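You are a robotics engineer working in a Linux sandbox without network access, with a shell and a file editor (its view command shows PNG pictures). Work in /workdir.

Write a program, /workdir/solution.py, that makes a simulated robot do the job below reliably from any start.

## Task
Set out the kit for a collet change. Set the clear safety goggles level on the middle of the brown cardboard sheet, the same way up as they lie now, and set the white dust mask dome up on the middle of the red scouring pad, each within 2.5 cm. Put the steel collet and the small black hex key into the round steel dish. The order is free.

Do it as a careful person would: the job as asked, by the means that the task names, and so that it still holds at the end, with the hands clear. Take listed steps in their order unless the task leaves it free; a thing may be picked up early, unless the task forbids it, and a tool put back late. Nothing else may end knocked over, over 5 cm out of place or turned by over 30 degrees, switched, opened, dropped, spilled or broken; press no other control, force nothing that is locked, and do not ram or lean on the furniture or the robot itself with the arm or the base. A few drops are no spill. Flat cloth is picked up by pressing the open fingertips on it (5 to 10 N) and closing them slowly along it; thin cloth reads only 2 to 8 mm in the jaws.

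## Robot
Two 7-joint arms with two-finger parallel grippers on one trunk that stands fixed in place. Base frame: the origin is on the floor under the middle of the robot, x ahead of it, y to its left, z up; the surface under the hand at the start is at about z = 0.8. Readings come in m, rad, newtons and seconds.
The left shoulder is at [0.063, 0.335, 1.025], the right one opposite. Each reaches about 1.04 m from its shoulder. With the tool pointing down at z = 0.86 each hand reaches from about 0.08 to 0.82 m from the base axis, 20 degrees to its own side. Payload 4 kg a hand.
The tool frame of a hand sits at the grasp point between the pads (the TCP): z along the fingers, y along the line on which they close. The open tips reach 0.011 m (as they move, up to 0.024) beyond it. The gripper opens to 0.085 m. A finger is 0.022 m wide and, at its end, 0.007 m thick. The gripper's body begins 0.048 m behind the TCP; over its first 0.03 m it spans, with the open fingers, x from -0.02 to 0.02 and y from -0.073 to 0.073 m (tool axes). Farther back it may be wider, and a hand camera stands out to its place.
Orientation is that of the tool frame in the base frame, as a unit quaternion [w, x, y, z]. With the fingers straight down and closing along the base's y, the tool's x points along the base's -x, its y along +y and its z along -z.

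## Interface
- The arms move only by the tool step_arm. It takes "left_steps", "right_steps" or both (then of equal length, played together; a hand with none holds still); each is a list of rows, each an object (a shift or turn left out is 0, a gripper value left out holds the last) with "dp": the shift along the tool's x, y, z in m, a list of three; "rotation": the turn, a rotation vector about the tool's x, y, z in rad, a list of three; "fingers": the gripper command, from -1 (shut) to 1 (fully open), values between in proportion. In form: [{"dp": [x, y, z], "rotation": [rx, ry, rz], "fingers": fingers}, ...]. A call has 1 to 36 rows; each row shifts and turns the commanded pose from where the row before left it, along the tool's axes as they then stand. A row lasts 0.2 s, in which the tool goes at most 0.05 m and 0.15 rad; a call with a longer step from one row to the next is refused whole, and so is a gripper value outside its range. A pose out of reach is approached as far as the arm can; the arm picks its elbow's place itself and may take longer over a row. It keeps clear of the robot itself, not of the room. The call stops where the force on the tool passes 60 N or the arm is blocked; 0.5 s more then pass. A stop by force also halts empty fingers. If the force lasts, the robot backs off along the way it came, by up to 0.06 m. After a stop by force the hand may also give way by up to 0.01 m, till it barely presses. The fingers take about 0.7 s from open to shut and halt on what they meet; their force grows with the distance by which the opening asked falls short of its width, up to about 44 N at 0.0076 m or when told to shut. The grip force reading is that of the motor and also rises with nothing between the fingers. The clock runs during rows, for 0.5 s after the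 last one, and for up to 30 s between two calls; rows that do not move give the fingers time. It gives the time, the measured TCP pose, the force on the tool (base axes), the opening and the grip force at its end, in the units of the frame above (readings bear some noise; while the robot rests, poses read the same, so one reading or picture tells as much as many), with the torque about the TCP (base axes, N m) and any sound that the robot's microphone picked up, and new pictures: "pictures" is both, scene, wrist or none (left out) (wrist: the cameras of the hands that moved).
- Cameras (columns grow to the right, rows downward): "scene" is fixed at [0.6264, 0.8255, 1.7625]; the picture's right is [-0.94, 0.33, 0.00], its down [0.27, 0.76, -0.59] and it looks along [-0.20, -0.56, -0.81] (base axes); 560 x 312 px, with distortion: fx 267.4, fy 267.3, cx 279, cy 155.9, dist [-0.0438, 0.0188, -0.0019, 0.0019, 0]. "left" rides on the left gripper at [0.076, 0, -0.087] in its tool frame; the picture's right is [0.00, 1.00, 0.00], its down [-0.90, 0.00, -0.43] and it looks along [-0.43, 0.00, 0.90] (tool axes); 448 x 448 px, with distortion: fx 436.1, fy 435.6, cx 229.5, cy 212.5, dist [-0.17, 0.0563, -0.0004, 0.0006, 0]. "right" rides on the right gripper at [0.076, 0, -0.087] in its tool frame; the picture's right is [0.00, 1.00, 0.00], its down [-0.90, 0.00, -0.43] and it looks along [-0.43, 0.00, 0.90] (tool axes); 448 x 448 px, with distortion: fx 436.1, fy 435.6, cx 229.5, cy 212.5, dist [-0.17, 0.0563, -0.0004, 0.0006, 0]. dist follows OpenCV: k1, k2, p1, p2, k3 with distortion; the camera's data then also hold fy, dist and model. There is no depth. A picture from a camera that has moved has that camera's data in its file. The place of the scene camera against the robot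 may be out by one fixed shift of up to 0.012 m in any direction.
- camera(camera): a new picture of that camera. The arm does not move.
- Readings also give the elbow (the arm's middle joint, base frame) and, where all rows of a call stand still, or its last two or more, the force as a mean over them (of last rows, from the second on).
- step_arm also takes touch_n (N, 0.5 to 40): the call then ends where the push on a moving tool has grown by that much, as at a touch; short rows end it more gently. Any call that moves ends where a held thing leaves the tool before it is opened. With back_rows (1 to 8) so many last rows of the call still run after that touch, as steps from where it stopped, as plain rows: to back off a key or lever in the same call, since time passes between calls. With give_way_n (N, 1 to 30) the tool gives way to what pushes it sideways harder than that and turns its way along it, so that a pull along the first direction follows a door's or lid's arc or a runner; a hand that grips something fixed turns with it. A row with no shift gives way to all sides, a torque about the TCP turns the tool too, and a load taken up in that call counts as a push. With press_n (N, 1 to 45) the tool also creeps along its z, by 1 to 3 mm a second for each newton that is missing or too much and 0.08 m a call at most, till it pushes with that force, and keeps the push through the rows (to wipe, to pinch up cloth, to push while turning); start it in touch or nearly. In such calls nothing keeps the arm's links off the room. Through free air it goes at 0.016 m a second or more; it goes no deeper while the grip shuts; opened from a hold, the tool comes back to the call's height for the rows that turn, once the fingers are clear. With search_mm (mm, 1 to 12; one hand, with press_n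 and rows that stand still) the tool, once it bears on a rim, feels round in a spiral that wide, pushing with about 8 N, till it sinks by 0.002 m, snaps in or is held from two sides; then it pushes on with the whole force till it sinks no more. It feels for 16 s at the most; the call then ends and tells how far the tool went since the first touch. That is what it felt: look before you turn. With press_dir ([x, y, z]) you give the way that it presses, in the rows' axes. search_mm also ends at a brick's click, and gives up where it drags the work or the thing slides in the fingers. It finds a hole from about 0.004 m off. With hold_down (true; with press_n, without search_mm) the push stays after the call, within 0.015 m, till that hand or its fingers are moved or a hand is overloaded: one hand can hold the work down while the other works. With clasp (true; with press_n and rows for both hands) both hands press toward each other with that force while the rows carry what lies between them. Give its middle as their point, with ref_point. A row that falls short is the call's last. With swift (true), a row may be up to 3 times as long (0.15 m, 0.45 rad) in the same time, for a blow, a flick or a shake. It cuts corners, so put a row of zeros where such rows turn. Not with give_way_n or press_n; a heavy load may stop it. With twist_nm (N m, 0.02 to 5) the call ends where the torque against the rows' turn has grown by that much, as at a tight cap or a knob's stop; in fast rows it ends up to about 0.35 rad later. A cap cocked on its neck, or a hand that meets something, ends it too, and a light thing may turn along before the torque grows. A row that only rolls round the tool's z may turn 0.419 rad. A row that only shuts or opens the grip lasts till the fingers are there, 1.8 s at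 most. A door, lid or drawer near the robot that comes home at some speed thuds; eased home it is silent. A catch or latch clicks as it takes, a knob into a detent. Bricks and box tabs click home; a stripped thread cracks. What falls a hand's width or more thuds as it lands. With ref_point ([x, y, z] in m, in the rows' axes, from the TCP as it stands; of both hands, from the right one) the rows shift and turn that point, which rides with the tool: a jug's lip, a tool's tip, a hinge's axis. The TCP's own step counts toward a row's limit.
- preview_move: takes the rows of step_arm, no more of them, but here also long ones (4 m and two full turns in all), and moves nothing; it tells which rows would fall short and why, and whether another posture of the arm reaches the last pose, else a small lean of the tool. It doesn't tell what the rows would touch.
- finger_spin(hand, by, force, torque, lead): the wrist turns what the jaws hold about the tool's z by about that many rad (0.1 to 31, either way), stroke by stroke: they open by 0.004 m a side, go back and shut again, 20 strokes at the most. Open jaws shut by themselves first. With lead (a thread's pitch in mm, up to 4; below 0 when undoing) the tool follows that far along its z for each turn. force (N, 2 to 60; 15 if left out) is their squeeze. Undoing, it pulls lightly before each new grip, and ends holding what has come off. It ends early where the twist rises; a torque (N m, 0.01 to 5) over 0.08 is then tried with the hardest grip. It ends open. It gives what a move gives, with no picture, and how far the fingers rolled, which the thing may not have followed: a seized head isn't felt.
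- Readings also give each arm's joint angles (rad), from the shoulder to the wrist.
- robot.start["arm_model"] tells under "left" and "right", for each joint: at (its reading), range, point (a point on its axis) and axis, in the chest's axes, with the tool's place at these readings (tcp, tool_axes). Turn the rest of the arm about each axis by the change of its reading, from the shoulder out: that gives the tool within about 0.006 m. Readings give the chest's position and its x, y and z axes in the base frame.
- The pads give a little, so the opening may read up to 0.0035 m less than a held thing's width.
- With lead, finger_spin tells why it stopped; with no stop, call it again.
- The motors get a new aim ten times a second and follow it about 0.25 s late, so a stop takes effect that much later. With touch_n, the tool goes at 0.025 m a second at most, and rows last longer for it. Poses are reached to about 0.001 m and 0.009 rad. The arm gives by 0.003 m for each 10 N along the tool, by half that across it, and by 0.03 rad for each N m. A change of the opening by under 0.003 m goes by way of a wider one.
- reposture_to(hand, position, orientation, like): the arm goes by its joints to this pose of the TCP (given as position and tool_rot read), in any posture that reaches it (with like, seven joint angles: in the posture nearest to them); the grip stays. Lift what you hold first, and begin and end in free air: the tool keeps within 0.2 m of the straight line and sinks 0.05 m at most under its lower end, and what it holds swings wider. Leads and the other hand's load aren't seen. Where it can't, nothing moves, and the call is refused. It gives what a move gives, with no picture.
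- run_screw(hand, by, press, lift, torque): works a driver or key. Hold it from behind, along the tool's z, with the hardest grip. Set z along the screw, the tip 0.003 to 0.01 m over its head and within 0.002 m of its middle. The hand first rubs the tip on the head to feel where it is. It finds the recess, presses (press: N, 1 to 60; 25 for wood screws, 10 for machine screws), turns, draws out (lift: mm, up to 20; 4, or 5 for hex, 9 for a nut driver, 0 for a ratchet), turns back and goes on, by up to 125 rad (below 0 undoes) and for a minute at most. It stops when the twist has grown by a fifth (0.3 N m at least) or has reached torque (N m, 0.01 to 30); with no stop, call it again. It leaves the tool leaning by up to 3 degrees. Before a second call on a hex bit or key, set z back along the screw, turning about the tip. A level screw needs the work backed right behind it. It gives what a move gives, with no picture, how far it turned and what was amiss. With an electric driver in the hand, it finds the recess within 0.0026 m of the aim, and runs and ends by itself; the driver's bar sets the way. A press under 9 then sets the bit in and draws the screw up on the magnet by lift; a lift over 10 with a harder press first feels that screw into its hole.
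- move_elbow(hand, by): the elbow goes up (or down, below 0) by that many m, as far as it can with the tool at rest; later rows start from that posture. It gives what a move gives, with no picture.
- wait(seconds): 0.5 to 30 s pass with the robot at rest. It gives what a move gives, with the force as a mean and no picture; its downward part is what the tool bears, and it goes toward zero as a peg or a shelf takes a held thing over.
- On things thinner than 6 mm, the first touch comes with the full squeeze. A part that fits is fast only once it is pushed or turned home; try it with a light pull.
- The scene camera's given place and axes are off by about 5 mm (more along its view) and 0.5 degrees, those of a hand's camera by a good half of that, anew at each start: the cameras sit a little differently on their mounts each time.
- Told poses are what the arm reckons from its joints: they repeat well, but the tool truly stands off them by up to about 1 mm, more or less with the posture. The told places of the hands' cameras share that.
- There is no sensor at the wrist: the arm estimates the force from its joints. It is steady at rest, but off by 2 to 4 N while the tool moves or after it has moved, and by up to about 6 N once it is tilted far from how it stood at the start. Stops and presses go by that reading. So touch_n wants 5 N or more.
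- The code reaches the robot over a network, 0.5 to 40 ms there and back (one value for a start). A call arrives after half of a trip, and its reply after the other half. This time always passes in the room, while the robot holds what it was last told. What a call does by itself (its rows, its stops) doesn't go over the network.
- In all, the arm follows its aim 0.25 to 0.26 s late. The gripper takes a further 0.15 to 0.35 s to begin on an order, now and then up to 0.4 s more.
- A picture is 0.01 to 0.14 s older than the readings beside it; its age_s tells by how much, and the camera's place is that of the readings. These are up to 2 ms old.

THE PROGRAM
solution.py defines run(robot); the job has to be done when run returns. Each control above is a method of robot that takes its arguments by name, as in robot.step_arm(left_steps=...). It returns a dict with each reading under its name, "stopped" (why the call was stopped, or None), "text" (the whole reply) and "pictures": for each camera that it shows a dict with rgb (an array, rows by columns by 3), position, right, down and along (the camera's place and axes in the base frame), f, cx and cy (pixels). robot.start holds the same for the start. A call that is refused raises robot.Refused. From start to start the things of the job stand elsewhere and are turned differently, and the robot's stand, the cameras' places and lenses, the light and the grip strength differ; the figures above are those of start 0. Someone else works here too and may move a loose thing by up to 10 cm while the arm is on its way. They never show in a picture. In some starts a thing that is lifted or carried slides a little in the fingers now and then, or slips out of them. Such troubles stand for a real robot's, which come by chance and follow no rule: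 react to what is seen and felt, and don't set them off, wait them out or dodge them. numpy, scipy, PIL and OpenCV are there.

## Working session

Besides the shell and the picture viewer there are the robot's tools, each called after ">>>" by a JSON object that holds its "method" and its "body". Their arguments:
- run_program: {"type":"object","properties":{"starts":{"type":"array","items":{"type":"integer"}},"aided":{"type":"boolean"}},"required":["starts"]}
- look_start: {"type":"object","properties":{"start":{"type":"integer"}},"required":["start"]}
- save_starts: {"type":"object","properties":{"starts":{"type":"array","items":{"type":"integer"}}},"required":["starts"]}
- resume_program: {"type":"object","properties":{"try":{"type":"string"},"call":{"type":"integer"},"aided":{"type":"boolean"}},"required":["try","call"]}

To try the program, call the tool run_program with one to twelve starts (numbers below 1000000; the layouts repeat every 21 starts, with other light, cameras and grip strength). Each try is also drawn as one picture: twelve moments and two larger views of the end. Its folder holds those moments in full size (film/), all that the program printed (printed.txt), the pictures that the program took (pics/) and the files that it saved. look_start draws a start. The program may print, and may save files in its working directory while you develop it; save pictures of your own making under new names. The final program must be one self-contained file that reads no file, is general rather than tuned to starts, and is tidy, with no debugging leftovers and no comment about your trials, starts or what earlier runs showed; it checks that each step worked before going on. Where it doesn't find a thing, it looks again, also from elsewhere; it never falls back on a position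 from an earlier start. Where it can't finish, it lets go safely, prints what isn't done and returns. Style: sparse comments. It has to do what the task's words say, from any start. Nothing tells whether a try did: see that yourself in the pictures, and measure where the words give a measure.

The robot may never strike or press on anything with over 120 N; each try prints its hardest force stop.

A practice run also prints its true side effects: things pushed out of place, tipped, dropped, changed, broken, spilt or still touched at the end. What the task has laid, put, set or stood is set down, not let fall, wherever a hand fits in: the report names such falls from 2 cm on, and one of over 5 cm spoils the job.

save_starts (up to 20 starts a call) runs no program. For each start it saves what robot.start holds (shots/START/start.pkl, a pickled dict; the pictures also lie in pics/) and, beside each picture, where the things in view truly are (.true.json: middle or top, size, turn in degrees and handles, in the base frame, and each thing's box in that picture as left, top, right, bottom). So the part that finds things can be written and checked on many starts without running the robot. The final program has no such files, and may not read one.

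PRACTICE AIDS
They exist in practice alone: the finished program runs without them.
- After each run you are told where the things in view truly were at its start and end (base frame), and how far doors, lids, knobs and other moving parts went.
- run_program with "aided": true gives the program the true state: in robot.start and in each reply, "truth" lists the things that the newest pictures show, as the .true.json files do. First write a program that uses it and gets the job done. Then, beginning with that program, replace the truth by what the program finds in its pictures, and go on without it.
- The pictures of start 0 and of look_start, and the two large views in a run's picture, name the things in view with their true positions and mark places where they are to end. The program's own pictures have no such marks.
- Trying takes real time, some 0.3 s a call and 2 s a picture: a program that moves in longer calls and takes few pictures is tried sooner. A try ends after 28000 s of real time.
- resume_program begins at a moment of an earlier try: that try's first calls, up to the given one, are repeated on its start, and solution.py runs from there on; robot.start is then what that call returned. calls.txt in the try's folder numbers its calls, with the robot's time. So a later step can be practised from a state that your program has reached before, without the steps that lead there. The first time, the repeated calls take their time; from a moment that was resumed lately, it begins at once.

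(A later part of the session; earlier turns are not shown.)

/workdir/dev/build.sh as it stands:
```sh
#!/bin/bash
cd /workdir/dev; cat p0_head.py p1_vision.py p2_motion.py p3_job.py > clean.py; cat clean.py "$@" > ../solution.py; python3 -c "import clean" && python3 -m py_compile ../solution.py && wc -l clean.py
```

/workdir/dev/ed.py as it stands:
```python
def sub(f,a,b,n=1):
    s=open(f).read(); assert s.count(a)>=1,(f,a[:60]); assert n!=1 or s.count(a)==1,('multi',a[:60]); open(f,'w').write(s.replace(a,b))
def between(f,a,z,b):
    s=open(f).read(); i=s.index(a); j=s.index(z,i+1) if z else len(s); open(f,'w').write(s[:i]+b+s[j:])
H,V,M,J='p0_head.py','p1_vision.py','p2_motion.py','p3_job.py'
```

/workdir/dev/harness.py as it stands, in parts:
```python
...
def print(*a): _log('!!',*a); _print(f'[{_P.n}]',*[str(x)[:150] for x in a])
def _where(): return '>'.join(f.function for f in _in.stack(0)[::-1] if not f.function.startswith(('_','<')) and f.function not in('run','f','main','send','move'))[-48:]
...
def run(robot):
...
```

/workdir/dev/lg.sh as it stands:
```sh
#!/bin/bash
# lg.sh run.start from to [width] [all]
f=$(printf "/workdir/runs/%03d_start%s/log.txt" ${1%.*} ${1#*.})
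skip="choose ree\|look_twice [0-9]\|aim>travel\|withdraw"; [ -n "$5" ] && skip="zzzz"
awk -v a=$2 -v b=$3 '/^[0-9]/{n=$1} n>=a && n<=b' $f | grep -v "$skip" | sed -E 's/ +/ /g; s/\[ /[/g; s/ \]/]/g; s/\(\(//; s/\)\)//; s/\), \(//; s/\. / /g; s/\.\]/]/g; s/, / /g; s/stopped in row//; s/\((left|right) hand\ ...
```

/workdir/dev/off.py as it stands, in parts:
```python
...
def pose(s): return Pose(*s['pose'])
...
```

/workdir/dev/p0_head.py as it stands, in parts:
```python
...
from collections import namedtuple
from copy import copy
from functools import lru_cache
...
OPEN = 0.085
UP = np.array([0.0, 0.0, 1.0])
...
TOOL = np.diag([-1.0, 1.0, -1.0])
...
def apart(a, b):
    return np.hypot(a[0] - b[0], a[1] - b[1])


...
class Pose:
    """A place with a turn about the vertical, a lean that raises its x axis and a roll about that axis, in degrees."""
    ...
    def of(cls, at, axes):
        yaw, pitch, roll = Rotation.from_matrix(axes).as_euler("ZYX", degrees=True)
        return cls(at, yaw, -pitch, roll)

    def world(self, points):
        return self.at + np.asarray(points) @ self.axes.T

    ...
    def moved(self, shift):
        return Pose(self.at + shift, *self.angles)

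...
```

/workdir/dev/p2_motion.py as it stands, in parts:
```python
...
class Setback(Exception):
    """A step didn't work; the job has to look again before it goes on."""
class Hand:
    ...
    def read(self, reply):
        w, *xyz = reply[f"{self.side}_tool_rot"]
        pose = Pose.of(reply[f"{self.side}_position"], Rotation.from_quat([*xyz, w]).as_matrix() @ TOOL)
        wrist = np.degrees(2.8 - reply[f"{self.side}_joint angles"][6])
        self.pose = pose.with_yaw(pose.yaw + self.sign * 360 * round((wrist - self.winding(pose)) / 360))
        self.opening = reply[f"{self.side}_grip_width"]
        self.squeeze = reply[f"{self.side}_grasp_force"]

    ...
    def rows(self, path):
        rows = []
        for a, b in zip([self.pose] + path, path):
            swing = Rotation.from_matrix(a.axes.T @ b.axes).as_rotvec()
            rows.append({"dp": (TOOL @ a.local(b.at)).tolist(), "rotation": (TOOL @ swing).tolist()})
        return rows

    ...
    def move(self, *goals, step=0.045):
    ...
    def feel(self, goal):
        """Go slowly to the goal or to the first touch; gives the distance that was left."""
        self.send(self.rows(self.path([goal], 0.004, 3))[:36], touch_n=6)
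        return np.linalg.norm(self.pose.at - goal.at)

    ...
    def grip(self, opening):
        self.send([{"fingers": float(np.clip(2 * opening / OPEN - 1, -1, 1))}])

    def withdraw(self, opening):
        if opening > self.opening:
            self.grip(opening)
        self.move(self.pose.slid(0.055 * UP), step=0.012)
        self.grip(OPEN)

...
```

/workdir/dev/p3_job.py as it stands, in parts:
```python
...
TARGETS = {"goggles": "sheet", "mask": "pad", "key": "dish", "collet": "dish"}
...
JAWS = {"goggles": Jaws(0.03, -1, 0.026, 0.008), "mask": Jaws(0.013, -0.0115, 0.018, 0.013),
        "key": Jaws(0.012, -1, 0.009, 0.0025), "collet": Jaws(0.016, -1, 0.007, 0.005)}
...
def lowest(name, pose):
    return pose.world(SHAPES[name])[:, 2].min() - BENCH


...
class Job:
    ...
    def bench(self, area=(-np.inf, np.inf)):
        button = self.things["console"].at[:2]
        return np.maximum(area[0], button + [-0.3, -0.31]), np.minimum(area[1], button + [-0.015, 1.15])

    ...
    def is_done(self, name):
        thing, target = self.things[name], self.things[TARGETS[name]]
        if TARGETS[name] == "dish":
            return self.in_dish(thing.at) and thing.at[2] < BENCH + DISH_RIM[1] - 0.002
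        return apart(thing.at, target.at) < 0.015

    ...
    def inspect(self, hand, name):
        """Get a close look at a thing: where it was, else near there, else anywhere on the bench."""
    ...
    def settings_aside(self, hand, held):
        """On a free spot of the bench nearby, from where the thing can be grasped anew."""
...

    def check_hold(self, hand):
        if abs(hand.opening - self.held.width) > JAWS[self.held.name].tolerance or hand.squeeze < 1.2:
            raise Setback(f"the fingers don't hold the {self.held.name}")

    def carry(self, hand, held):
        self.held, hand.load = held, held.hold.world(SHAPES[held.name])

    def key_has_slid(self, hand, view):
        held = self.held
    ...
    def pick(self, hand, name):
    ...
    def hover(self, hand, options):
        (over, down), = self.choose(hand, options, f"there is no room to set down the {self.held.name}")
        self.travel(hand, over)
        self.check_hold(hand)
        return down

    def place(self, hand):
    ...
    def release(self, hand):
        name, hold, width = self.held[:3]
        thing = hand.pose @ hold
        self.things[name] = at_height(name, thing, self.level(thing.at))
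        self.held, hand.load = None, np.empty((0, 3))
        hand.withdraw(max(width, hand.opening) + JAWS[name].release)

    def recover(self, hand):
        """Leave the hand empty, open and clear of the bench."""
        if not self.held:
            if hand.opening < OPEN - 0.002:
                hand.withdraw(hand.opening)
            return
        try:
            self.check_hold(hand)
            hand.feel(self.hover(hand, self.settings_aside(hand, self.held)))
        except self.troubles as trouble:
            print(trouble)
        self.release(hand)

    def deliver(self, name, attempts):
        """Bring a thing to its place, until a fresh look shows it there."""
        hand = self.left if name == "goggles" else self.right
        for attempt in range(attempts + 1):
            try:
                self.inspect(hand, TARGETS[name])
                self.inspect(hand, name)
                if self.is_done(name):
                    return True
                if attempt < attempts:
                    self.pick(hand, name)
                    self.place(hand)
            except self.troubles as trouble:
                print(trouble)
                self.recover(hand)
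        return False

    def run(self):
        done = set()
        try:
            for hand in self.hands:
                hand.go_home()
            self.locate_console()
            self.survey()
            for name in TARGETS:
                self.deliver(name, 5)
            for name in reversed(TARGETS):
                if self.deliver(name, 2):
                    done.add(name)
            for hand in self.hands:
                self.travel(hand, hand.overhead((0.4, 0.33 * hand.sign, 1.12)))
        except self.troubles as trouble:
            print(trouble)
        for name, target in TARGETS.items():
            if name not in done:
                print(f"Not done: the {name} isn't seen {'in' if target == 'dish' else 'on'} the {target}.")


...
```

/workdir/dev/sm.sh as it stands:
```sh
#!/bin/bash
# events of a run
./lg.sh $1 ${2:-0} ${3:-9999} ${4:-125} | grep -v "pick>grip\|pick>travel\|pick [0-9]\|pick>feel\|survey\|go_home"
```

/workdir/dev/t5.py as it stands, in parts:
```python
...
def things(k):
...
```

>>> {"method": "run_program", "body": {"starts": [9,10,11,13,15,17], "aided": true}}

```text
start 9: the program ran to its end; ended at 245 s after 192 calls; force stops 0; side effects: none; picture: runs/013_start9/film.png
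truly, at the start (base frame, m): safety goggles middle [0.6, 0.114, 0.838], turned -5.0 degrees; cardboard sheet middle [0.54, 0.399, 0.802], turned -90.0 degrees; dust mask middle [0.618, -0.264, 0.832], turned 71.0 degrees; scouring pad middle [0.464, -0.081, 0.804], turned 123.0 degrees; steel collet middle [0.636, -0.094, 0.821], turned -74.0 degrees; weighing dish middle [0.613, -0.479, 0.82], turned -163.0 degrees; four millimetre hex key middle [0.458, -0.281, 0.802], turned 22.0 degrees; green start button middle [0.686, -0.335, 0.85], slid to -0.0 (shut 0.0, open 0.004); nail brush middle [0.495, -0.521, 0.817], turned -90.0 degrees; black stop button middle [0.686, -0.385, 0.85], slid to -0.0 (shut 0.0, open 0.004)
truly, at the end (base frame, m): safety goggles middle [0.54, 0.397, 0.842], turned 25.0 degrees; cardboard sheet middle [0.54, 0.399, 0.802], turned -90.0 degrees; dust mask middle [0.462, -0.077, 0.84], turned 72.0 degrees; scouring pad middle [0.464, -0.081, 0.804], turned 123.0 degrees; steel collet middle [0.616, -0.489, 0.825], turned -75.0 degrees; weighing dish middle [0.613, -0.479, 0.82], turned -163.0 degrees; four millimetre hex key middle [0.623, -0.478, 0.827], turned -1.0 degrees; nail brush middle [0.495, -0.521, 0.817], turned -90.0 degrees; green start button middle [0.686, -0.335, 0.85], slid to -0.0 (shut 0.0, open 0.004); console emergency stop middle [0.669, -0.55, 0.935], slid to 0.0 (shut 0.0, open 0.008); black stop button middle [0.686, -0.385, 0.85], slid to -0.0 (shut 0.0, open 0.004); blue count clear button middle [0.686, -0.435, 0.85], slid to -0.0 (shut 0.0, open 0.004); cell light switch middle [0.681, -0.506, 0.852], turned to 90.0 degrees (shut 0.0, open 90.0)
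truly, parts that move: green start button slides from 0 (shut) to 4 (open) mm: -0 at the start, -0 to -0 on the way, -0 at the end; black stop button slides from 0 (shut) to 4 (open) mm: -0 at the start, -0 to -0 on the way, -0 at the end; console emergency stop slides from 0 (shut) to 8 (open) mm: 0 at the start, 0 to 0 on the way, 0 at the end; blue count clear button slides from 0 (shut) to 4 (open) mm: -0 at the start, -0 to -0 on the way, -0 at the end; cell light switch turns from 0 (shut) to 90 (open) degrees: 90 at the start, 90 to 90 on the way, 90 at the end; main switch turns from 0 (shut) to 90 (open) degrees: 90 at the start, 90 to 90 on the way, 90 at the end; jaws drawer slides from 0 (shut) to 420 (open) mm: 0 at the start, 0 to 0 on the way, 0 at the end; collets drawer slides from 0 (shut) to 420 (open) mm: 0 at the start, 0 to 0 on the way, 0 at the end
cpu 52 pics 57

start 10: the program ran to its end; ended at 241 s after 193 calls; force stops 0; side effects: none; picture: runs/013_start10/film.png
truly, at the start (base frame, m): safety goggles middle [0.475, 0.282, 0.837], turned -90.0 degrees; cardboard sheet middle [0.503, 0.689, 0.802], turned -92.0 degrees; dust mask middle [0.559, -0.099, 0.832], turned 33.0 degrees; scouring pad middle [0.475, 0.102, 0.805], turned -90.0 degrees; steel collet middle [0.6, 0.022, 0.821], turned 138.0 degrees; weighing dish middle [0.39, -0.125, 0.82], turned -167.0 degrees; four millimetre hex key middle [0.367, -0.322, 0.802], turned -82.0 degrees; green start button middle [0.636, -0.235, 0.85], slid to -0.0 (shut 0.0, open 0.004); black stop button middle [0.636, -0.285, 0.85], slid to -0.0 (shut 0.0, open 0.004); nail brush middle [0.445, -0.368, 0.817], turned -90.0 degrees; blue count clear button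 middle [0.636, -0.335, 0.85], slid to -0.0 (shut 0.0, open 0.004); console emergency stop middle [0.619, -0.45, 0.935], slid to 0.0 (shut 0.0, open 0.008); cell light switch middle [0.632, -0.406, 0.852], turned to 90.0 degrees (shut 0.0, open 90.0); eighty-hole perforated plate middle [0.774, 0.156, 0.876], turned -89.0 degrees
truly, at the end (base frame, m): safety goggles middle [0.505, 0.688, 0.842], turned -89.0 degrees; cardboard sheet middle [0.503, 0.689, 0.802], turned -92.0 degrees; dust mask middle [0.473, 0.106, 0.84], turned 33.0 degrees; scouring pad middle [0.475, 0.102, 0.804], turned -90.0 degrees; steel collet middle [0.379, -0.123, 0.825], turned 138.0 degrees; weighing dish middle [0.39, -0.125, 0.82], turned -167.0 degrees; four millimetre hex key middle [0.392, -0.136, 0.827], turned -80.0 degrees; nail brush middle [0.445, -0.368, 0.817], turned -90.0 degrees; console emergency stop middle [0.619, -0.45, 0.935], slid to 0.0 (shut 0.0, open 0.008); blue count clear button middle [0.636, -0.335, 0.85], slid to -0.0 (shut 0.0, open 0.004); black stop button middle [0.636, -0.285, 0.85], slid to -0.0 (shut 0.0, open 0.004); cell light switch middle [0.632, -0.406, 0.852], turned to 90.0 degrees (shut 0.0, open 90.0); green start button middle [0.636, -0.235, 0.85], slid to -0.0 (shut 0.0, open 0.004); main switch middle [0.631, -0.481, 0.852], turned to 90.0 degrees (shut 0.0, open 90.0)
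truly, parts that move: green start button slides from 0 (shut) to 4 (open) mm: -0 at the start, -0 to -0 on the way, -0 at the end; black stop button slides from 0 (shut) to 4 (open) mm: -0 at the start, -0 to -0 on the way, -0 at the end; blue count clear button slides from 0 (shut) to 4 (open) mm: -0 at the start, -0 to -0 on the way, -0 at the end; console emergency stop slides from 0 (shut) to 8 (open) mm: 0 at the start, 0 to 0 on the way, 0 at the end; cell light switch turns from 0 (shut) to 90 (open) degrees: 90 at the start, 90 to 90 on the way, 90 at the end; main switch turns from 0 (shut) to 90 (open) degrees: 90 at the start, 90 to 90 on the way, 90 at the end; jaws drawer slides from 0 (shut) to 420 (open) mm: 0 at the start, 0 to 0 on the way, 0 at the end; collets drawer slides from 0 (shut) to 420 (open) mm: 0 at the start, 0 to 0 on the way, 0 at the end
cpu 56 pics 57

start 11: the program ran to its end; ended at 324 s after 257 calls; force stops 0; side effects: none; picture: runs/013_start11/film.png
truly, at the start (base frame, m): safety goggles middle [0.367, 0.16, 0.837], turned -82.0 degrees; cardboard sheet middle [0.431, 0.5, 0.802], turned 173.0 degrees; dust mask middle [0.495, -0.196, 0.832], turned 98.0 degrees; scouring pad middle [0.4, -0.03, 0.805], turned -90.0 degrees; steel collet middle [0.349, -0.204, 0.821], turned 124.0 degrees; weighing dish middle [0.494, -0.432, 0.82], turned -32.0 degrees; four millimetre hex key middle [0.334, -0.253, 0.802], turned -176.0 degrees; console emergency stop middle [0.569, -0.5, 0.935], slid to 0.0 (shut 0.0, open 0.008); blue count clear button middle [0.586, -0.385, 0.85], slid to -0.0 (shut 0.0, open 0.004); black stop button middle [0.586, -0.335, 0.85], slid to -0.0 (shut 0.0, open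 0.004); cell light switch middle [0.582, -0.456, 0.852], turned to 90.0 degrees (shut 0.0, open 90.0); green start button middle [0.586, -0.285, 0.85], slid to -0.0 (shut 0.0, open 0.004); main switch middle [0.582, -0.531, 0.852], turned to 90.0 degrees (shut 0.0, open 90.0); nail brush middle [0.37, -0.5, 0.817], turned -90.0 degrees; eighty-hole perforated plate middle [0.724, 0.106, 0.876], turned -89.0 degrees
truly, at the end (base frame, m): safety goggles middle [0.43, 0.499, 0.842], turned -82.0 degrees; cardboard sheet middle [0.431, 0.5, 0.802], turned 173.0 degrees; dust mask middle [0.394, -0.031, 0.84], turned 98.0 degrees; scouring pad middle [0.4, -0.03, 0.804], turned -90.0 degrees; steel collet middle [0.485, -0.426, 0.825], turned 136.0 degrees; weighing dish middle [0.494, -0.432, 0.82], turned -32.0 degrees; four millimetre hex key middle [0.487, -0.442, 0.827], turned -129.0 degrees; black stop button middle [0.586, -0.335, 0.85], slid to -0.0 (shut 0.0, open 0.004); green start button middle [0.586, -0.285, 0.85], slid to -0.0 (shut 0.0, open 0.004); blue count clear button middle [0.586, -0.385, 0.85], slid to -0.0 (shut 0.0, open 0.004); nail brush middle [0.37, -0.5, 0.817], turned -90.0 degrees; cell light switch middle [0.582, -0.456, 0.852], turned to 90.0 degrees (shut 0.0, open 90.0); main switch middle [0.582, -0.531, 0.852], turned to 90.0 degrees (shut 0.0, open 90.0)
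truly, parts that move: console emergency stop slides from 0 (shut) to 8 (open) mm: 0 at the start, 0 to 0 on the way, 0 at the end; blue count clear button slides from 0 (shut) to 4 (open) mm: -0 at the start, -0 to -0 on the way, -0 at the end; black stop button slides from 0 (shut) to 4 (open) mm: -0 at the start, -0 to -0 on the way, -0 at the end; cell light switch turns from 0 (shut) to 90 (open) degrees: 90 at the start, 90 to 90 on the way, 90 at the end; green start button slides from 0 (shut) to 4 (open) mm: -0 at the start, -0 to -0 on the way, -0 at the end; main switch turns from 0 (shut) to 90 (open) degrees: 90 at the start, 90 to 90 on the way, 90 at the end; jaws drawer slides from 0 (shut) to 420 (open) mm: 0 at the start, 0 to 0 on the way, 0 at the end; collets drawer slides from 0 (shut) to 420 (open) mm: 0 at the start, 0 to 0 on the way, 0 at the end
[143] the right hand stopped in row 1 (right hand): the held thing left the tool; the commanded pose is now the measured one
[143] the fingers don't hold the collet
[164] the fingers don't hold the collet
[164] the fingers don't hold the collet
[185] the fingers don't hold the collet
[185] the fingers don't hold the collet
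cpu 60 pics 72

start 13: the program ran to its end; ended at 247 s after 192 calls; force stops 0; side effects: none; picture: runs/013_start13/film.png
truly, at the start (base frame, m): safety goggles middle [0.428, 0.206, 0.837], turned -96.0 degrees; cardboard sheet middle [0.385, 0.497, 0.802], turned -1.0 degrees; dust mask middle [0.475, -0.182, 0.832], turned 12.0 degrees; scouring pad middle [0.503, -0.009, 0.805], turned -92.0 degrees; steel collet middle [0.498, -0.469, 0.821], turned -163.0 degrees; weighing dish middle [0.504, -0.38, 0.82], turned 177.0 degrees; four millimetre hex key middle [0.335, -0.261, 0.802], turned 158.0 degrees; console emergency stop middle [0.569, -0.45, 0.935], slid to 0.0 (shut 0.0, open 0.008); blue count clear button middle [0.586, -0.335, 0.85], slid to -0.0 (shut 0.0, open 0.004); black stop button middle [0.586, -0.285, 0.85], slid to -0.0 (shut 0.0, open 0.004); cell light switch middle [0.582, -0.406, 0.852], turned to 90.0 degrees (shut 0.0, open 90.0); nail brush middle [0.369, -0.45, 0.817], turned -90.0 degrees; green start button middle [0.586, -0.235, 0.85], slid to -0.0 (shut 0.0, open 0.004); main switch middle [0.581, -0.481, 0.852], turned to 90.0 degrees (shut 0.0, open 90.0); eighty-hole perforated plate middle [0.724, 0.156, 0.876], turned -89.0 degrees; thin carbide rod middle [0.886, 0.073, 0.907], turned -117.0 degrees
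truly, at the end (base frame, m): safety goggles middle [0.384, 0.5, 0.842], turned -94.0 degrees; cardboard sheet middle [0.385, 0.497, 0.802], turned -1.0 degrees; dust mask middle [0.5, -0.006, 0.84], turned 28.0 degrees; scouring pad middle [0.503, -0.009, 0.804], turned -92.0 degrees; steel collet middle [0.513, -0.381, 0.825], turned 167.0 degrees; weighing dish middle [0.504, -0.38, 0.82], turned 177.0 degrees; four millimetre hex key middle [0.501, -0.367, 0.828], turned 100.0 degrees; console emergency stop middle [0.569, -0.45, 0.935], slid to 0.0 (shut 0.0, open 0.008); nail brush middle [0.369, -0.45, 0.817], turned -90.0 degrees; blue count clear button middle [0.586, -0.335, 0.85], slid to -0.0 (shut 0.0, open 0.004); black stop button middle [0.586, -0.285, 0.85], slid to -0.0 (shut 0.0, open 0.004); cell light switch middle [0.582, -0.406, 0.852], turned to 90.0 degrees (shut 0.0, open 90.0); green start button middle [0.586, -0.235, 0.85], slid to -0.0 (shut 0.0, open 0.004); main switch middle [0.581, -0.481, 0.852], turned to 90.0 degrees (shut 0.0, open 90.0); eighty-hole perforated plate middle [0.724, 0.156, 0.876], turned -89.0 degrees; jaws drawer middle [0.502, 0.385, 0.687], slid to 0.0 (shut 0.0, open 0.42)
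truly, parts that move: console emergency stop slides from 0 (shut) to 8 (open) mm: 0 at the start, 0 to 0 on the way, 0 at the end; blue count clear button slides from 0 (shut) to 4 (open) mm: -0 at the start, -0 to -0 on the way, -0 at the end; black stop button slides from 0 (shut) to 4 (open) mm: -0 at the start, -0 to -0 on the way, -0 at the end; cell light switch turns from 0 (shut) to 90 (open) degrees: 90 at the start, 90 to 90 on the way, 90 at the end; green start button slides from 0 (shut) to 4 (open) mm: -0 at the start, -0 to -0 on the way, -0 at the end; main switch turns from 0 (shut) to 90 (open) degrees: 90 at the start, 90 to 90 on the way, 90 at the end; jaws drawer slides from 0 (shut) to 420 (open) mm: 0 at the start, 0 to 0 on the way, 0 at the end; collets drawer slides from 0 (shut) to 420 (open) mm: 0 at the start, 0 to 0 on the way, 0 at the end
cpu 56 pics 57

start 15: the program ran to its end; ended at 306 s after 243 calls; force stops 0; side effects: steel collet was let fall 4 cm into its place; picture: runs/013_start15/film.png
truly, at the start (base frame, m): safety goggles middle [0.586, 0.187, 0.837], turned 95.0 degrees; cardboard sheet middle [0.513, 0.456, 0.802], turned -4.0 degrees; dust mask middle [0.606, -0.293, 0.832], turned 20.0 degrees; scouring pad middle [0.608, -0.048, 0.805], turned 21.0 degrees; steel collet middle [0.483, -0.352, 0.821], turned 73.0 degrees; weighing dish middle [0.602, -0.498, 0.82], turned 126.0 degrees; four millimetre hex key middle [0.428, -0.447, 0.802], turned 99.0 degrees; console emergency stop middle [0.669, -0.5, 0.935], slid to 0.0 (shut 0.0, open 0.008); nail brush middle [0.495, -0.527, 0.817], turned -90.0 degrees; eighty-hole perforated plate middle [0.824, 0.106, 0.876], turned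 -89.0 degrees; blue count clear button middle [0.686, -0.385, 0.85], slid to -0.0 (shut 0.0, open 0.004); black stop button middle [0.686, -0.335, 0.85], slid to -0.0 (shut 0.0, open 0.004); cell light switch middle [0.682, -0.456, 0.852], turned to 90.0 degrees (shut 0.0, open 90.0); green start button middle [0.686, -0.285, 0.85], slid to -0.0 (shut 0.0, open 0.004); main switch middle [0.682, -0.531, 0.852], turned to 90.0 degrees (shut 0.0, open 90.0)
truly, at the end (base frame, m): safety goggles middle [0.513, 0.458, 0.842], turned 94.0 degrees; cardboard sheet middle [0.513, 0.456, 0.802], turned -4.0 degrees; dust mask middle [0.606, -0.045, 0.84], turned 18.0 degrees; scouring pad middle [0.608, -0.047, 0.804], turned 21.0 degrees; steel collet middle [0.593, -0.516, 0.825], turned 64.0 degrees; weighing dish middle [0.602, -0.498, 0.82], turned 126.0 degrees; four millimetre hex key middle [0.599, -0.488, 0.827], turned 92.0 degrees; console emergency stop middle [0.669, -0.5, 0.935], slid to 0.0 (shut 0.0, open 0.008); nail brush middle [0.495, -0.527, 0.817], turned -90.0 degrees; black stop button middle [0.686, -0.335, 0.85], slid to -0.0 (shut 0.0, open 0.004); green start button middle [0.686, -0.285, 0.85], slid to -0.0 (shut 0.0, open 0.004); blue count clear button middle [0.686, -0.385, 0.85], slid to -0.0 (shut 0.0, open 0.004); cell light switch middle [0.682, -0.456, 0.852], turned to 90.0 degrees (shut 0.0, open 90.0); main switch middle [0.682, -0.531, 0.852], turned to 90.0 degrees (shut 0.0, open 90.0)
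truly, parts that move: console emergency stop slides from 0 (shut) to 8 (open) mm: 0 at the start, 0 to 0 on the way, 0 at the end; blue count clear button slides from 0 (shut) to 4 (open) mm: -0 at the start, -0 to -0 on the way, -0 at the end; black stop button slides from 0 (shut) to 4 (open) mm: -0 at the start, -0 to -0 on the way, -0 at the end; cell light switch turns from 0 (shut) to 90 (open) degrees: 90 at the start, 90 to 90 on the way, 90 at the end; green start button slides from 0 (shut) to 4 (open) mm: -0 at the start, -0 to -0 on the way, -0 at the end; main switch turns from 0 (shut) to 90 (open) degrees: 90 at the start, 90 to 90 on the way, 90 at the end; jaws drawer slides from 0 (shut) to 420 (open) mm: 0 at the start, 0 to 0 on the way, 0 at the end; collets drawer slides from 0 (shut) to 420 (open) mm: 0 at the start, 0 to 0 on the way, 0 at the end
[75] the right hand stopped in row 9 (right hand): the held thing left the tool; the commanded pose is now the measured one
[75] the fingers don't hold the mask
[128] the right hand stopped in row 7 (right hand): the held thing left the tool; the commanded pose is now the measured one
[128] the fingers don't hold the key
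[195] the collet met something on the way down
[195] the fingers don't hold the collet
cpu 60 pics 68

start 17: the program ran to its end; ended at 300 s after 238 calls; force stops 0; side effects: none; picture: runs/013_start17/film.png
truly, at the start (base frame, m): safety goggles middle [0.425, 0.145, 0.837], turned -90.0 degrees; cardboard sheet middle [0.44, 0.415, 0.802], turned -90.0 degrees; dust mask middle [0.385, -0.193, 0.832], turned -85.0 degrees; scouring pad middle [0.425, -0.035, 0.805], turned -90.0 degrees; steel collet middle [0.434, -0.378, 0.821], turned 6.0 degrees; weighing dish middle [0.5, -0.569, 0.82], turned -85.0 degrees; four millimetre hex key middle [0.44, -0.302, 0.802], turned -160.0 degrees; console emergency stop middle [0.569, -0.55, 0.935], slid to 0.0 (shut 0.0, open 0.008); nail brush middle [0.395, -0.505, 0.817], turned -90.0 degrees; eighty-hole perforated plate middle [0.724, 0.056, 0.876], turned -89.0 degrees; blue count clear button middle [0.586, -0.435, 0.85], slid to -0.0 (shut 0.0, open 0.004); cell light switch middle [0.582, -0.506, 0.852], turned to 90.0 degrees (shut 0.0, open 90.0); black stop button middle [0.586, -0.385, 0.85], slid to -0.0 (shut 0.0, open 0.004); green start button middle [0.586, -0.335, 0.85], slid to -0.0 (shut 0.0, open 0.004); main switch middle [0.582, -0.581, 0.852], turned to 90.0 degrees (shut 0.0, open 90.0); thin carbide rod middle [0.887, 0.025, 0.907], turned 132.0 degrees
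truly, at the end (base frame, m): safety goggles middle [0.444, 0.413, 0.842], turned -96.0 degrees; cardboard sheet middle [0.44, 0.415, 0.802], turned -90.0 degrees; dust mask middle [0.427, -0.035, 0.84], turned -86.0 degrees; scouring pad middle [0.425, -0.036, 0.804], turned -90.0 degrees; steel collet middle [0.502, -0.59, 0.825], turned 37.0 degrees; weighing dish middle [0.5, -0.569, 0.82], turned -85.0 degrees; four millimetre hex key middle [0.507, -0.546, 0.828], turned 34.0 degrees; green start button middle [0.586, -0.335, 0.85], slid to -0.0 (shut 0.0, open 0.004); black stop button middle [0.586, -0.385, 0.85], slid to -0.0 (shut 0.0, open 0.004); console emergency stop middle [0.569, -0.55, 0.935], slid to 0.0 (shut 0.0, open 0.008); blue count clear button middle [0.586, -0.435, 0.85], slid to -0.0 (shut 0.0, open 0.004); nail brush middle [0.395, -0.505, 0.817], turned -90.0 degrees; cell light switch middle [0.582, -0.506, 0.852], turned to 90.0 degrees (shut 0.0, open 90.0); main switch middle [0.582, -0.581, 0.852], turned to 90.0 degrees (shut 0.0, open 90.0); jaws drawer middle [0.502, 0.285, 0.687], slid to 0.0 (shut 0.0, open 0.42)
truly, parts that move: console emergency stop slides from 0 (shut) to 8 (open) mm: 0 at the start, 0 to 0 on the way, 0 at the end; blue count clear button slides from 0 (shut) to 4 (open) mm: -0 at the start, -0 to -0 on the way, -0 at the end; cell light switch turns from 0 (shut) to 90 (open) degrees: 90 at the start, 90 to 90 on the way, 90 at the end; black stop button slides from 0 (shut) to 4 (open) mm: -0 at the start, -0 to -0 on the way, -0 at the end; green start button slides from 0 (shut) to 4 (open) mm: -0 at the start, -0 to -0 on the way, -0 at the end; main switch turns from 0 (shut) to 90 (open) degrees: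 90 at the start, 90 to 90 on the way, 90 at the end; jaws drawer slides from 0 (shut) to 420 (open) mm: 0 at the start, 0 to 0 on the way, 0 at the end; collets drawer slides from 0 (shut) to 420 (open) mm: 0 at the start, 0 to 0 on the way, 0 at the end
[48] the left hand stopped in row 9 (left hand): the held thing left the tool; the commanded pose is now the measured one
[48] the fingers don't hold the goggles
[122] the key moved
[151] the right hand stopped in row 18 (right hand): the held thing left the tool; the commanded pose is now the measured one
[151] the fingers don't hold the key
cpu 61 pics 69
```

```bash
cd /workdir/dev; ./lg.sh 13.11 134 143 130 | tail -12; ./lg.sh 13.11 162 165 130;  ./lg.sh 13.11 183 186 130; echo; ./lg.sh 13.15 188 206 130; echo; ./sm.sh 13.17 46 62; ./sm.sh 13.17 149 180
```

```text
135 t201 r pick>grip 1 [.3672 -.1795 .9435] [-30 0 0] w .048 .1 F [.5 .3 2.2] 
136 t202 r pick>travel 4 [.3476 -.2028 .881] [-30 -0 0] w .048 .0 F [1.3 1.4 1.0] 
137 pic#39  find_collet collet .86 [.349 -.203 .821][. . 0] ERR [.3 .9] 
138 t203 r pick 1 [.3498 -.2027 .8805] [-30 -0 0] w .048 .0 F [-.4 -1.9 3.1] 
139 t205 r pick>feel 8 [.3493 -.2038 .8494] [-30 -0 0] w .048 .0 F [.3 -1.0 2.7] 
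140 t207 r pick>grip 1 [.3494 -.2036 .8498] [-30 -0 0] w .0328 40.4 F [.3 -1.4 2.3] 
141 t208 r pick 3 [.3496 -.2035 .8697] [-30 -0 0] w .0316 1.7 F [-.3 -2.3 2.7] 
 TRUE steel collet [.349 -.203 .821] -> [.353 -.197 .821] yaw 128.0 tilt 0 [.8 .842]
 choose to set down the collet cost .00 [.485 -.426 .854] [-30 -0 0]
143 t210 r place>hover>travel 16 [.3491 -.2034 .8682] [-30 -0 0] w .0 31.0 F [.2 -3.1 2.4]  1 the held thing left the tool; the co
!! the right hand  1 the held thing left the tool; the commanded pose is now the measured one
!! the fingers don't hold the collet
162 t229 r pick>feel 8 [.3532 -.1954 .8488] [-30 0 0] w .0484 .0 F [1.0 -.1 2.5] 
163 t230 r pick>grip 1 [.3531 -.1956 .849] [-30 0 0] w .0323 40.8 F [.1 -1.0 3.0] 
164 t232 r pick 3 [.3533 -.1955 .8684] [-30 0 0] w .0052 1.7 F [-.7 .0 -1.4] 
!! the fingers don't hold the collet
!! the fingers don't hold the collet
183 t251 r pick>feel 9 [.3541 -.1941 .8489] [-30 0 0] w .0484 .0 F [.0 -2.0 1.1] 
184 t253 r pick>grip 1 [.354 -.1943 .8494] [-30 0 0] w .0323 40.2 F [-.5 .2 3.3] 
185 t254 r pick 3 [.3544 -.1945 .8688] [-30 0 0] w .0323 .0 F [-.4 .0 1.4] 
!! the fingers don't hold the collet
!! the fingers don't hold the collet

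188 t250 r pick 1 [.4854 -.35 .8819] [60 -0 -0] w .048 .1 F [-.7 -.2 2.4] 
189 t252 r pick>feel 9 [.4835 -.3503 .8482] [60 0 0] w .048 .2 F [-.5 -1.3 2.8] 
190 t254 r pick>grip 1 [.4838 -.3503 .8485] [60 0 0] w .032 35.2 F [-.2 -.8 2.1] 
191 t256 r pick 3 [.4839 -.3507 .8674] [60 0 0] w .032 35.0 F [-.6 -1.6 -2.5] 
 TRUE steel collet [.483 -.352 .821] -> [.483 -.352 .84] yaw 73.0 tilt 0 [.819 .861]
 choose to set down the collet cost .20 [.591 -.507 .852] [-315 0 0]
193 t259 r place>hover>travel 12 [.5915 -.5069 .8976] [45 0 0] w .0304 1.3 F [-.7 .2 .2] 
 TRUE steel collet [.483 -.352 .84] -> [.593 -.516 .825] yaw 64.0 tilt 0 [.804 .846]
194 pic#51  find_dish dish .51 [.6  -.499 .8][. . 0] ERR [-1.5 -.9] 
195 t260 r place>feel 12 [.5918 -.507 .8931] [45 0 0] w .0 29.3 F [-1.3 .4 .4]  3 the held thing left the tool; the commanded pose
!! the collet met something on the way down
!! the fingers don't hold the collet
201 pic#52 203 pic#53  find_dish dish .85 [.603 -.498 .8][. . 0] ERR [1.1 -.1] 
206 pic#54

 TRUE safety goggles [.424 .143 .837] -> [.424 .143 .868] yaw -92.0 tilt 0 [.83 .907]
 choose o set down the goggles cost .00 [.381 .41 .881] [93 0 0]
48 t92 l place>hover>travel 16 [.3728 .2531 .9071] [93 -0 0] w .0 18.4 F [-.6 -1.4 .2]  9 the held thing left the tool; the c
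 TRUE safety goggles [.424 .143 .868] -> [.435 .161 .837] yaw -98.0 tilt 1 [.799 .876]
!! the left hand  9 the held thing left the tool; the commanded pose is now the measured one
!! the fingers don't hold the goggles
54 pic#16  find_slab sheet .92 [.443 .413 .8][90. . 0] ERR [2.6 -2.2] 
57 pic#17  find_goggles goggles .95 [.437 .161 .8][-6. . 0] ERR [1.9 -0] 2.3 
60 pic#18  find_goggles goggles .88 [.436 .163 .8][353. . 0] ERR [1 1.6] .8 
 choose m to grasp the goggles cost .00 [.379 .17 .876] [83 0 0]
149 pic#40  find_held_key key .97 [-.006 .002 -.023][. -1. -0] ERR [.3 -3.1 -.3] -.5 (([-.005 -.001 -.023]) ([. -. 0]))
 choose om to set down the key cost .40 [.481 -.57 .851] [-250 27 -12]
151 t215 r place>hover>travel 18 [.4769 -.55 .8904] [115 13 -11] w .0 18.5 F [-.3 -.2 2.5]  18 the held thing left the tool; 
 TRUE four millimetre hex key [.461 -.256 .82] -> [.507 -.546 .828] yaw 34.0 tilt 154 [.804 .853]
!! the right hand  18 the held thing left the tool; the commanded pose is now the measured one
!! the fingers don't hold the key
157 pic#41 159 pic#42  find_dish dish .85 [.498 -.569 .8][. . 0] ERR [-1.5 -.3] 
162 pic#43 164 pic#44  find_key key .97 [.516 -.555 .827][33. 26. 192] ERR [.7 -.6 .3] -.6 
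 find_key key .97 [.516 -.555 .827][34. 24. 192] ERR [.9 -.5 1.2] -.5 
167 pic#45 169 pic#46  find_key key .98 [.517 -.554 .825][34. 26. 198] ERR [1.6 -.4 -.3] -.3 
 find_key key .98 [.517 -.554 .825][34. 26. 195] ERR [1.8 -.1 -1] -.2 
172 pic#47 174 pic#48  find_dish dish .85 [.501 -.57  .8][. . 0] ERR [1.3 -1.3] 
177 pic#49 179 pic#50  find_collet collet .90 [.433 -.379 .821][. . 0] ERR [-.9 -.6] 
 choose om to grasp the collet cost .15 [.432 -.381 .849] [-300 10 0]
```

```bash
cd /workdir/dev; python3 - <<'EOF'
from ed import *
between(J,'    def check_hold','    def carry','''    def check_hold(self, hand):
        name, _, width = self.held[:3]
        if hand.squeeze < 3:
            hand.settle()
        if hand.squeeze < 3 or abs(hand.opening - width) > JAWS[name].tolerance:
            raise Setback(f"the fingers don't hold the {name}")

''')
sub(M,'    def withdraw','''    def settle(self):
        self.read(self.robot.wait(seconds=1))

    def withdraw''')
between(J,'    def recover','    def run(self)','''    def recover(self, hand):
        """Leave the hand empty, open and clear of the bench."""
        if self.held:
            with suppress(*self.troubles):
                self.check_hold(hand)
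                hand.feel(self.hover(hand, self.settings_aside(hand, self.held)))
            with suppress(*self.troubles):
                self.check_hold(hand)
                hand.feel(hand.pose.moved(-lowest(self.held.name, hand.pose @ self.held.hold) * UP))
            self.release(hand)
        elif hand.opening < OPEN - 0.002:
            hand.withdraw(hand.opening)

    def deliver(self, name, attempts):
        """Bring a thing to its place, until a fresh look shows it there."""
        hand = self.left if name == "goggles" else self.right
        for attempt in range(attempts + 1):
            try:
                self.inspect(hand, TARGETS[name])
                self.inspect(hand, name)
                if self.is_done(name):
                    return True
                if attempt < attempts:
                    self.pick(hand, name)
                    self.place(hand)
            except self.troubles as trouble:
                print(trouble)
                with suppress(*self.troubles):
                    self.recover(hand)
        return False

''')
sub(J,'self.deliver(name, 5)','self.deliver(name, 7)')
sub(J,'self.deliver(name, 2)','self.deliver(name, 3)')
sub(H,'from copy import copy','from contextlib import suppress\nfrom copy import copy')
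EOF
cat > x3.py <<'EOF'

_rng=np.random.default_rng(); _drops={}
_hover=Job.hover; _send=Hand.send; _arm=[None]
def _h(s,hand,options):
    n=s.held.name
    if _drops.get(n,0)<{'goggles':1,'mask':1,'key':2,'collet':2}[n] and 'recover' not in _where(): _drops[n]=_drops.get(n,0)+1; _arm[0]=(s,n)
    return _hover(s,hand,options)
def _s(s,rows,**k):
    if _arm[0] and len(s.load) and len(rows)>2:
        job,n=_arm[0]; _arm[0]=None
        want=_rng.uniform(*{'goggles':(.06,.18),'mask':(.04,.11),'key':(.035,.1),'collet':(.05,.09)}[n]); p=s.pose; cut=len(rows)
        for i,r in enumerate(rows):
            p=Pose.of(p.world(TOOL@r['dp']),p.axes@Rotation.from_rotvec(TOOL@r['rotation']).as_matrix())
            if apart((p@job.held.hold).at,job.things[TARGETS[n]].at)<want+0.01: cut=i+1; break
        _send(s,rows[:cut]); w=s.opening; s.grip(w+0.016); s.move(s.pose.moved(0.02*UP)); s.grip(0.02 if n=='mask' else 0); return 'INJECTED drop of '+n
    return _send(s,rows,**k)
Job.hover=_h; Hand.send=_s
EOF
./build.sh harness.py x3.py
```

```text
1142 clean.py
```

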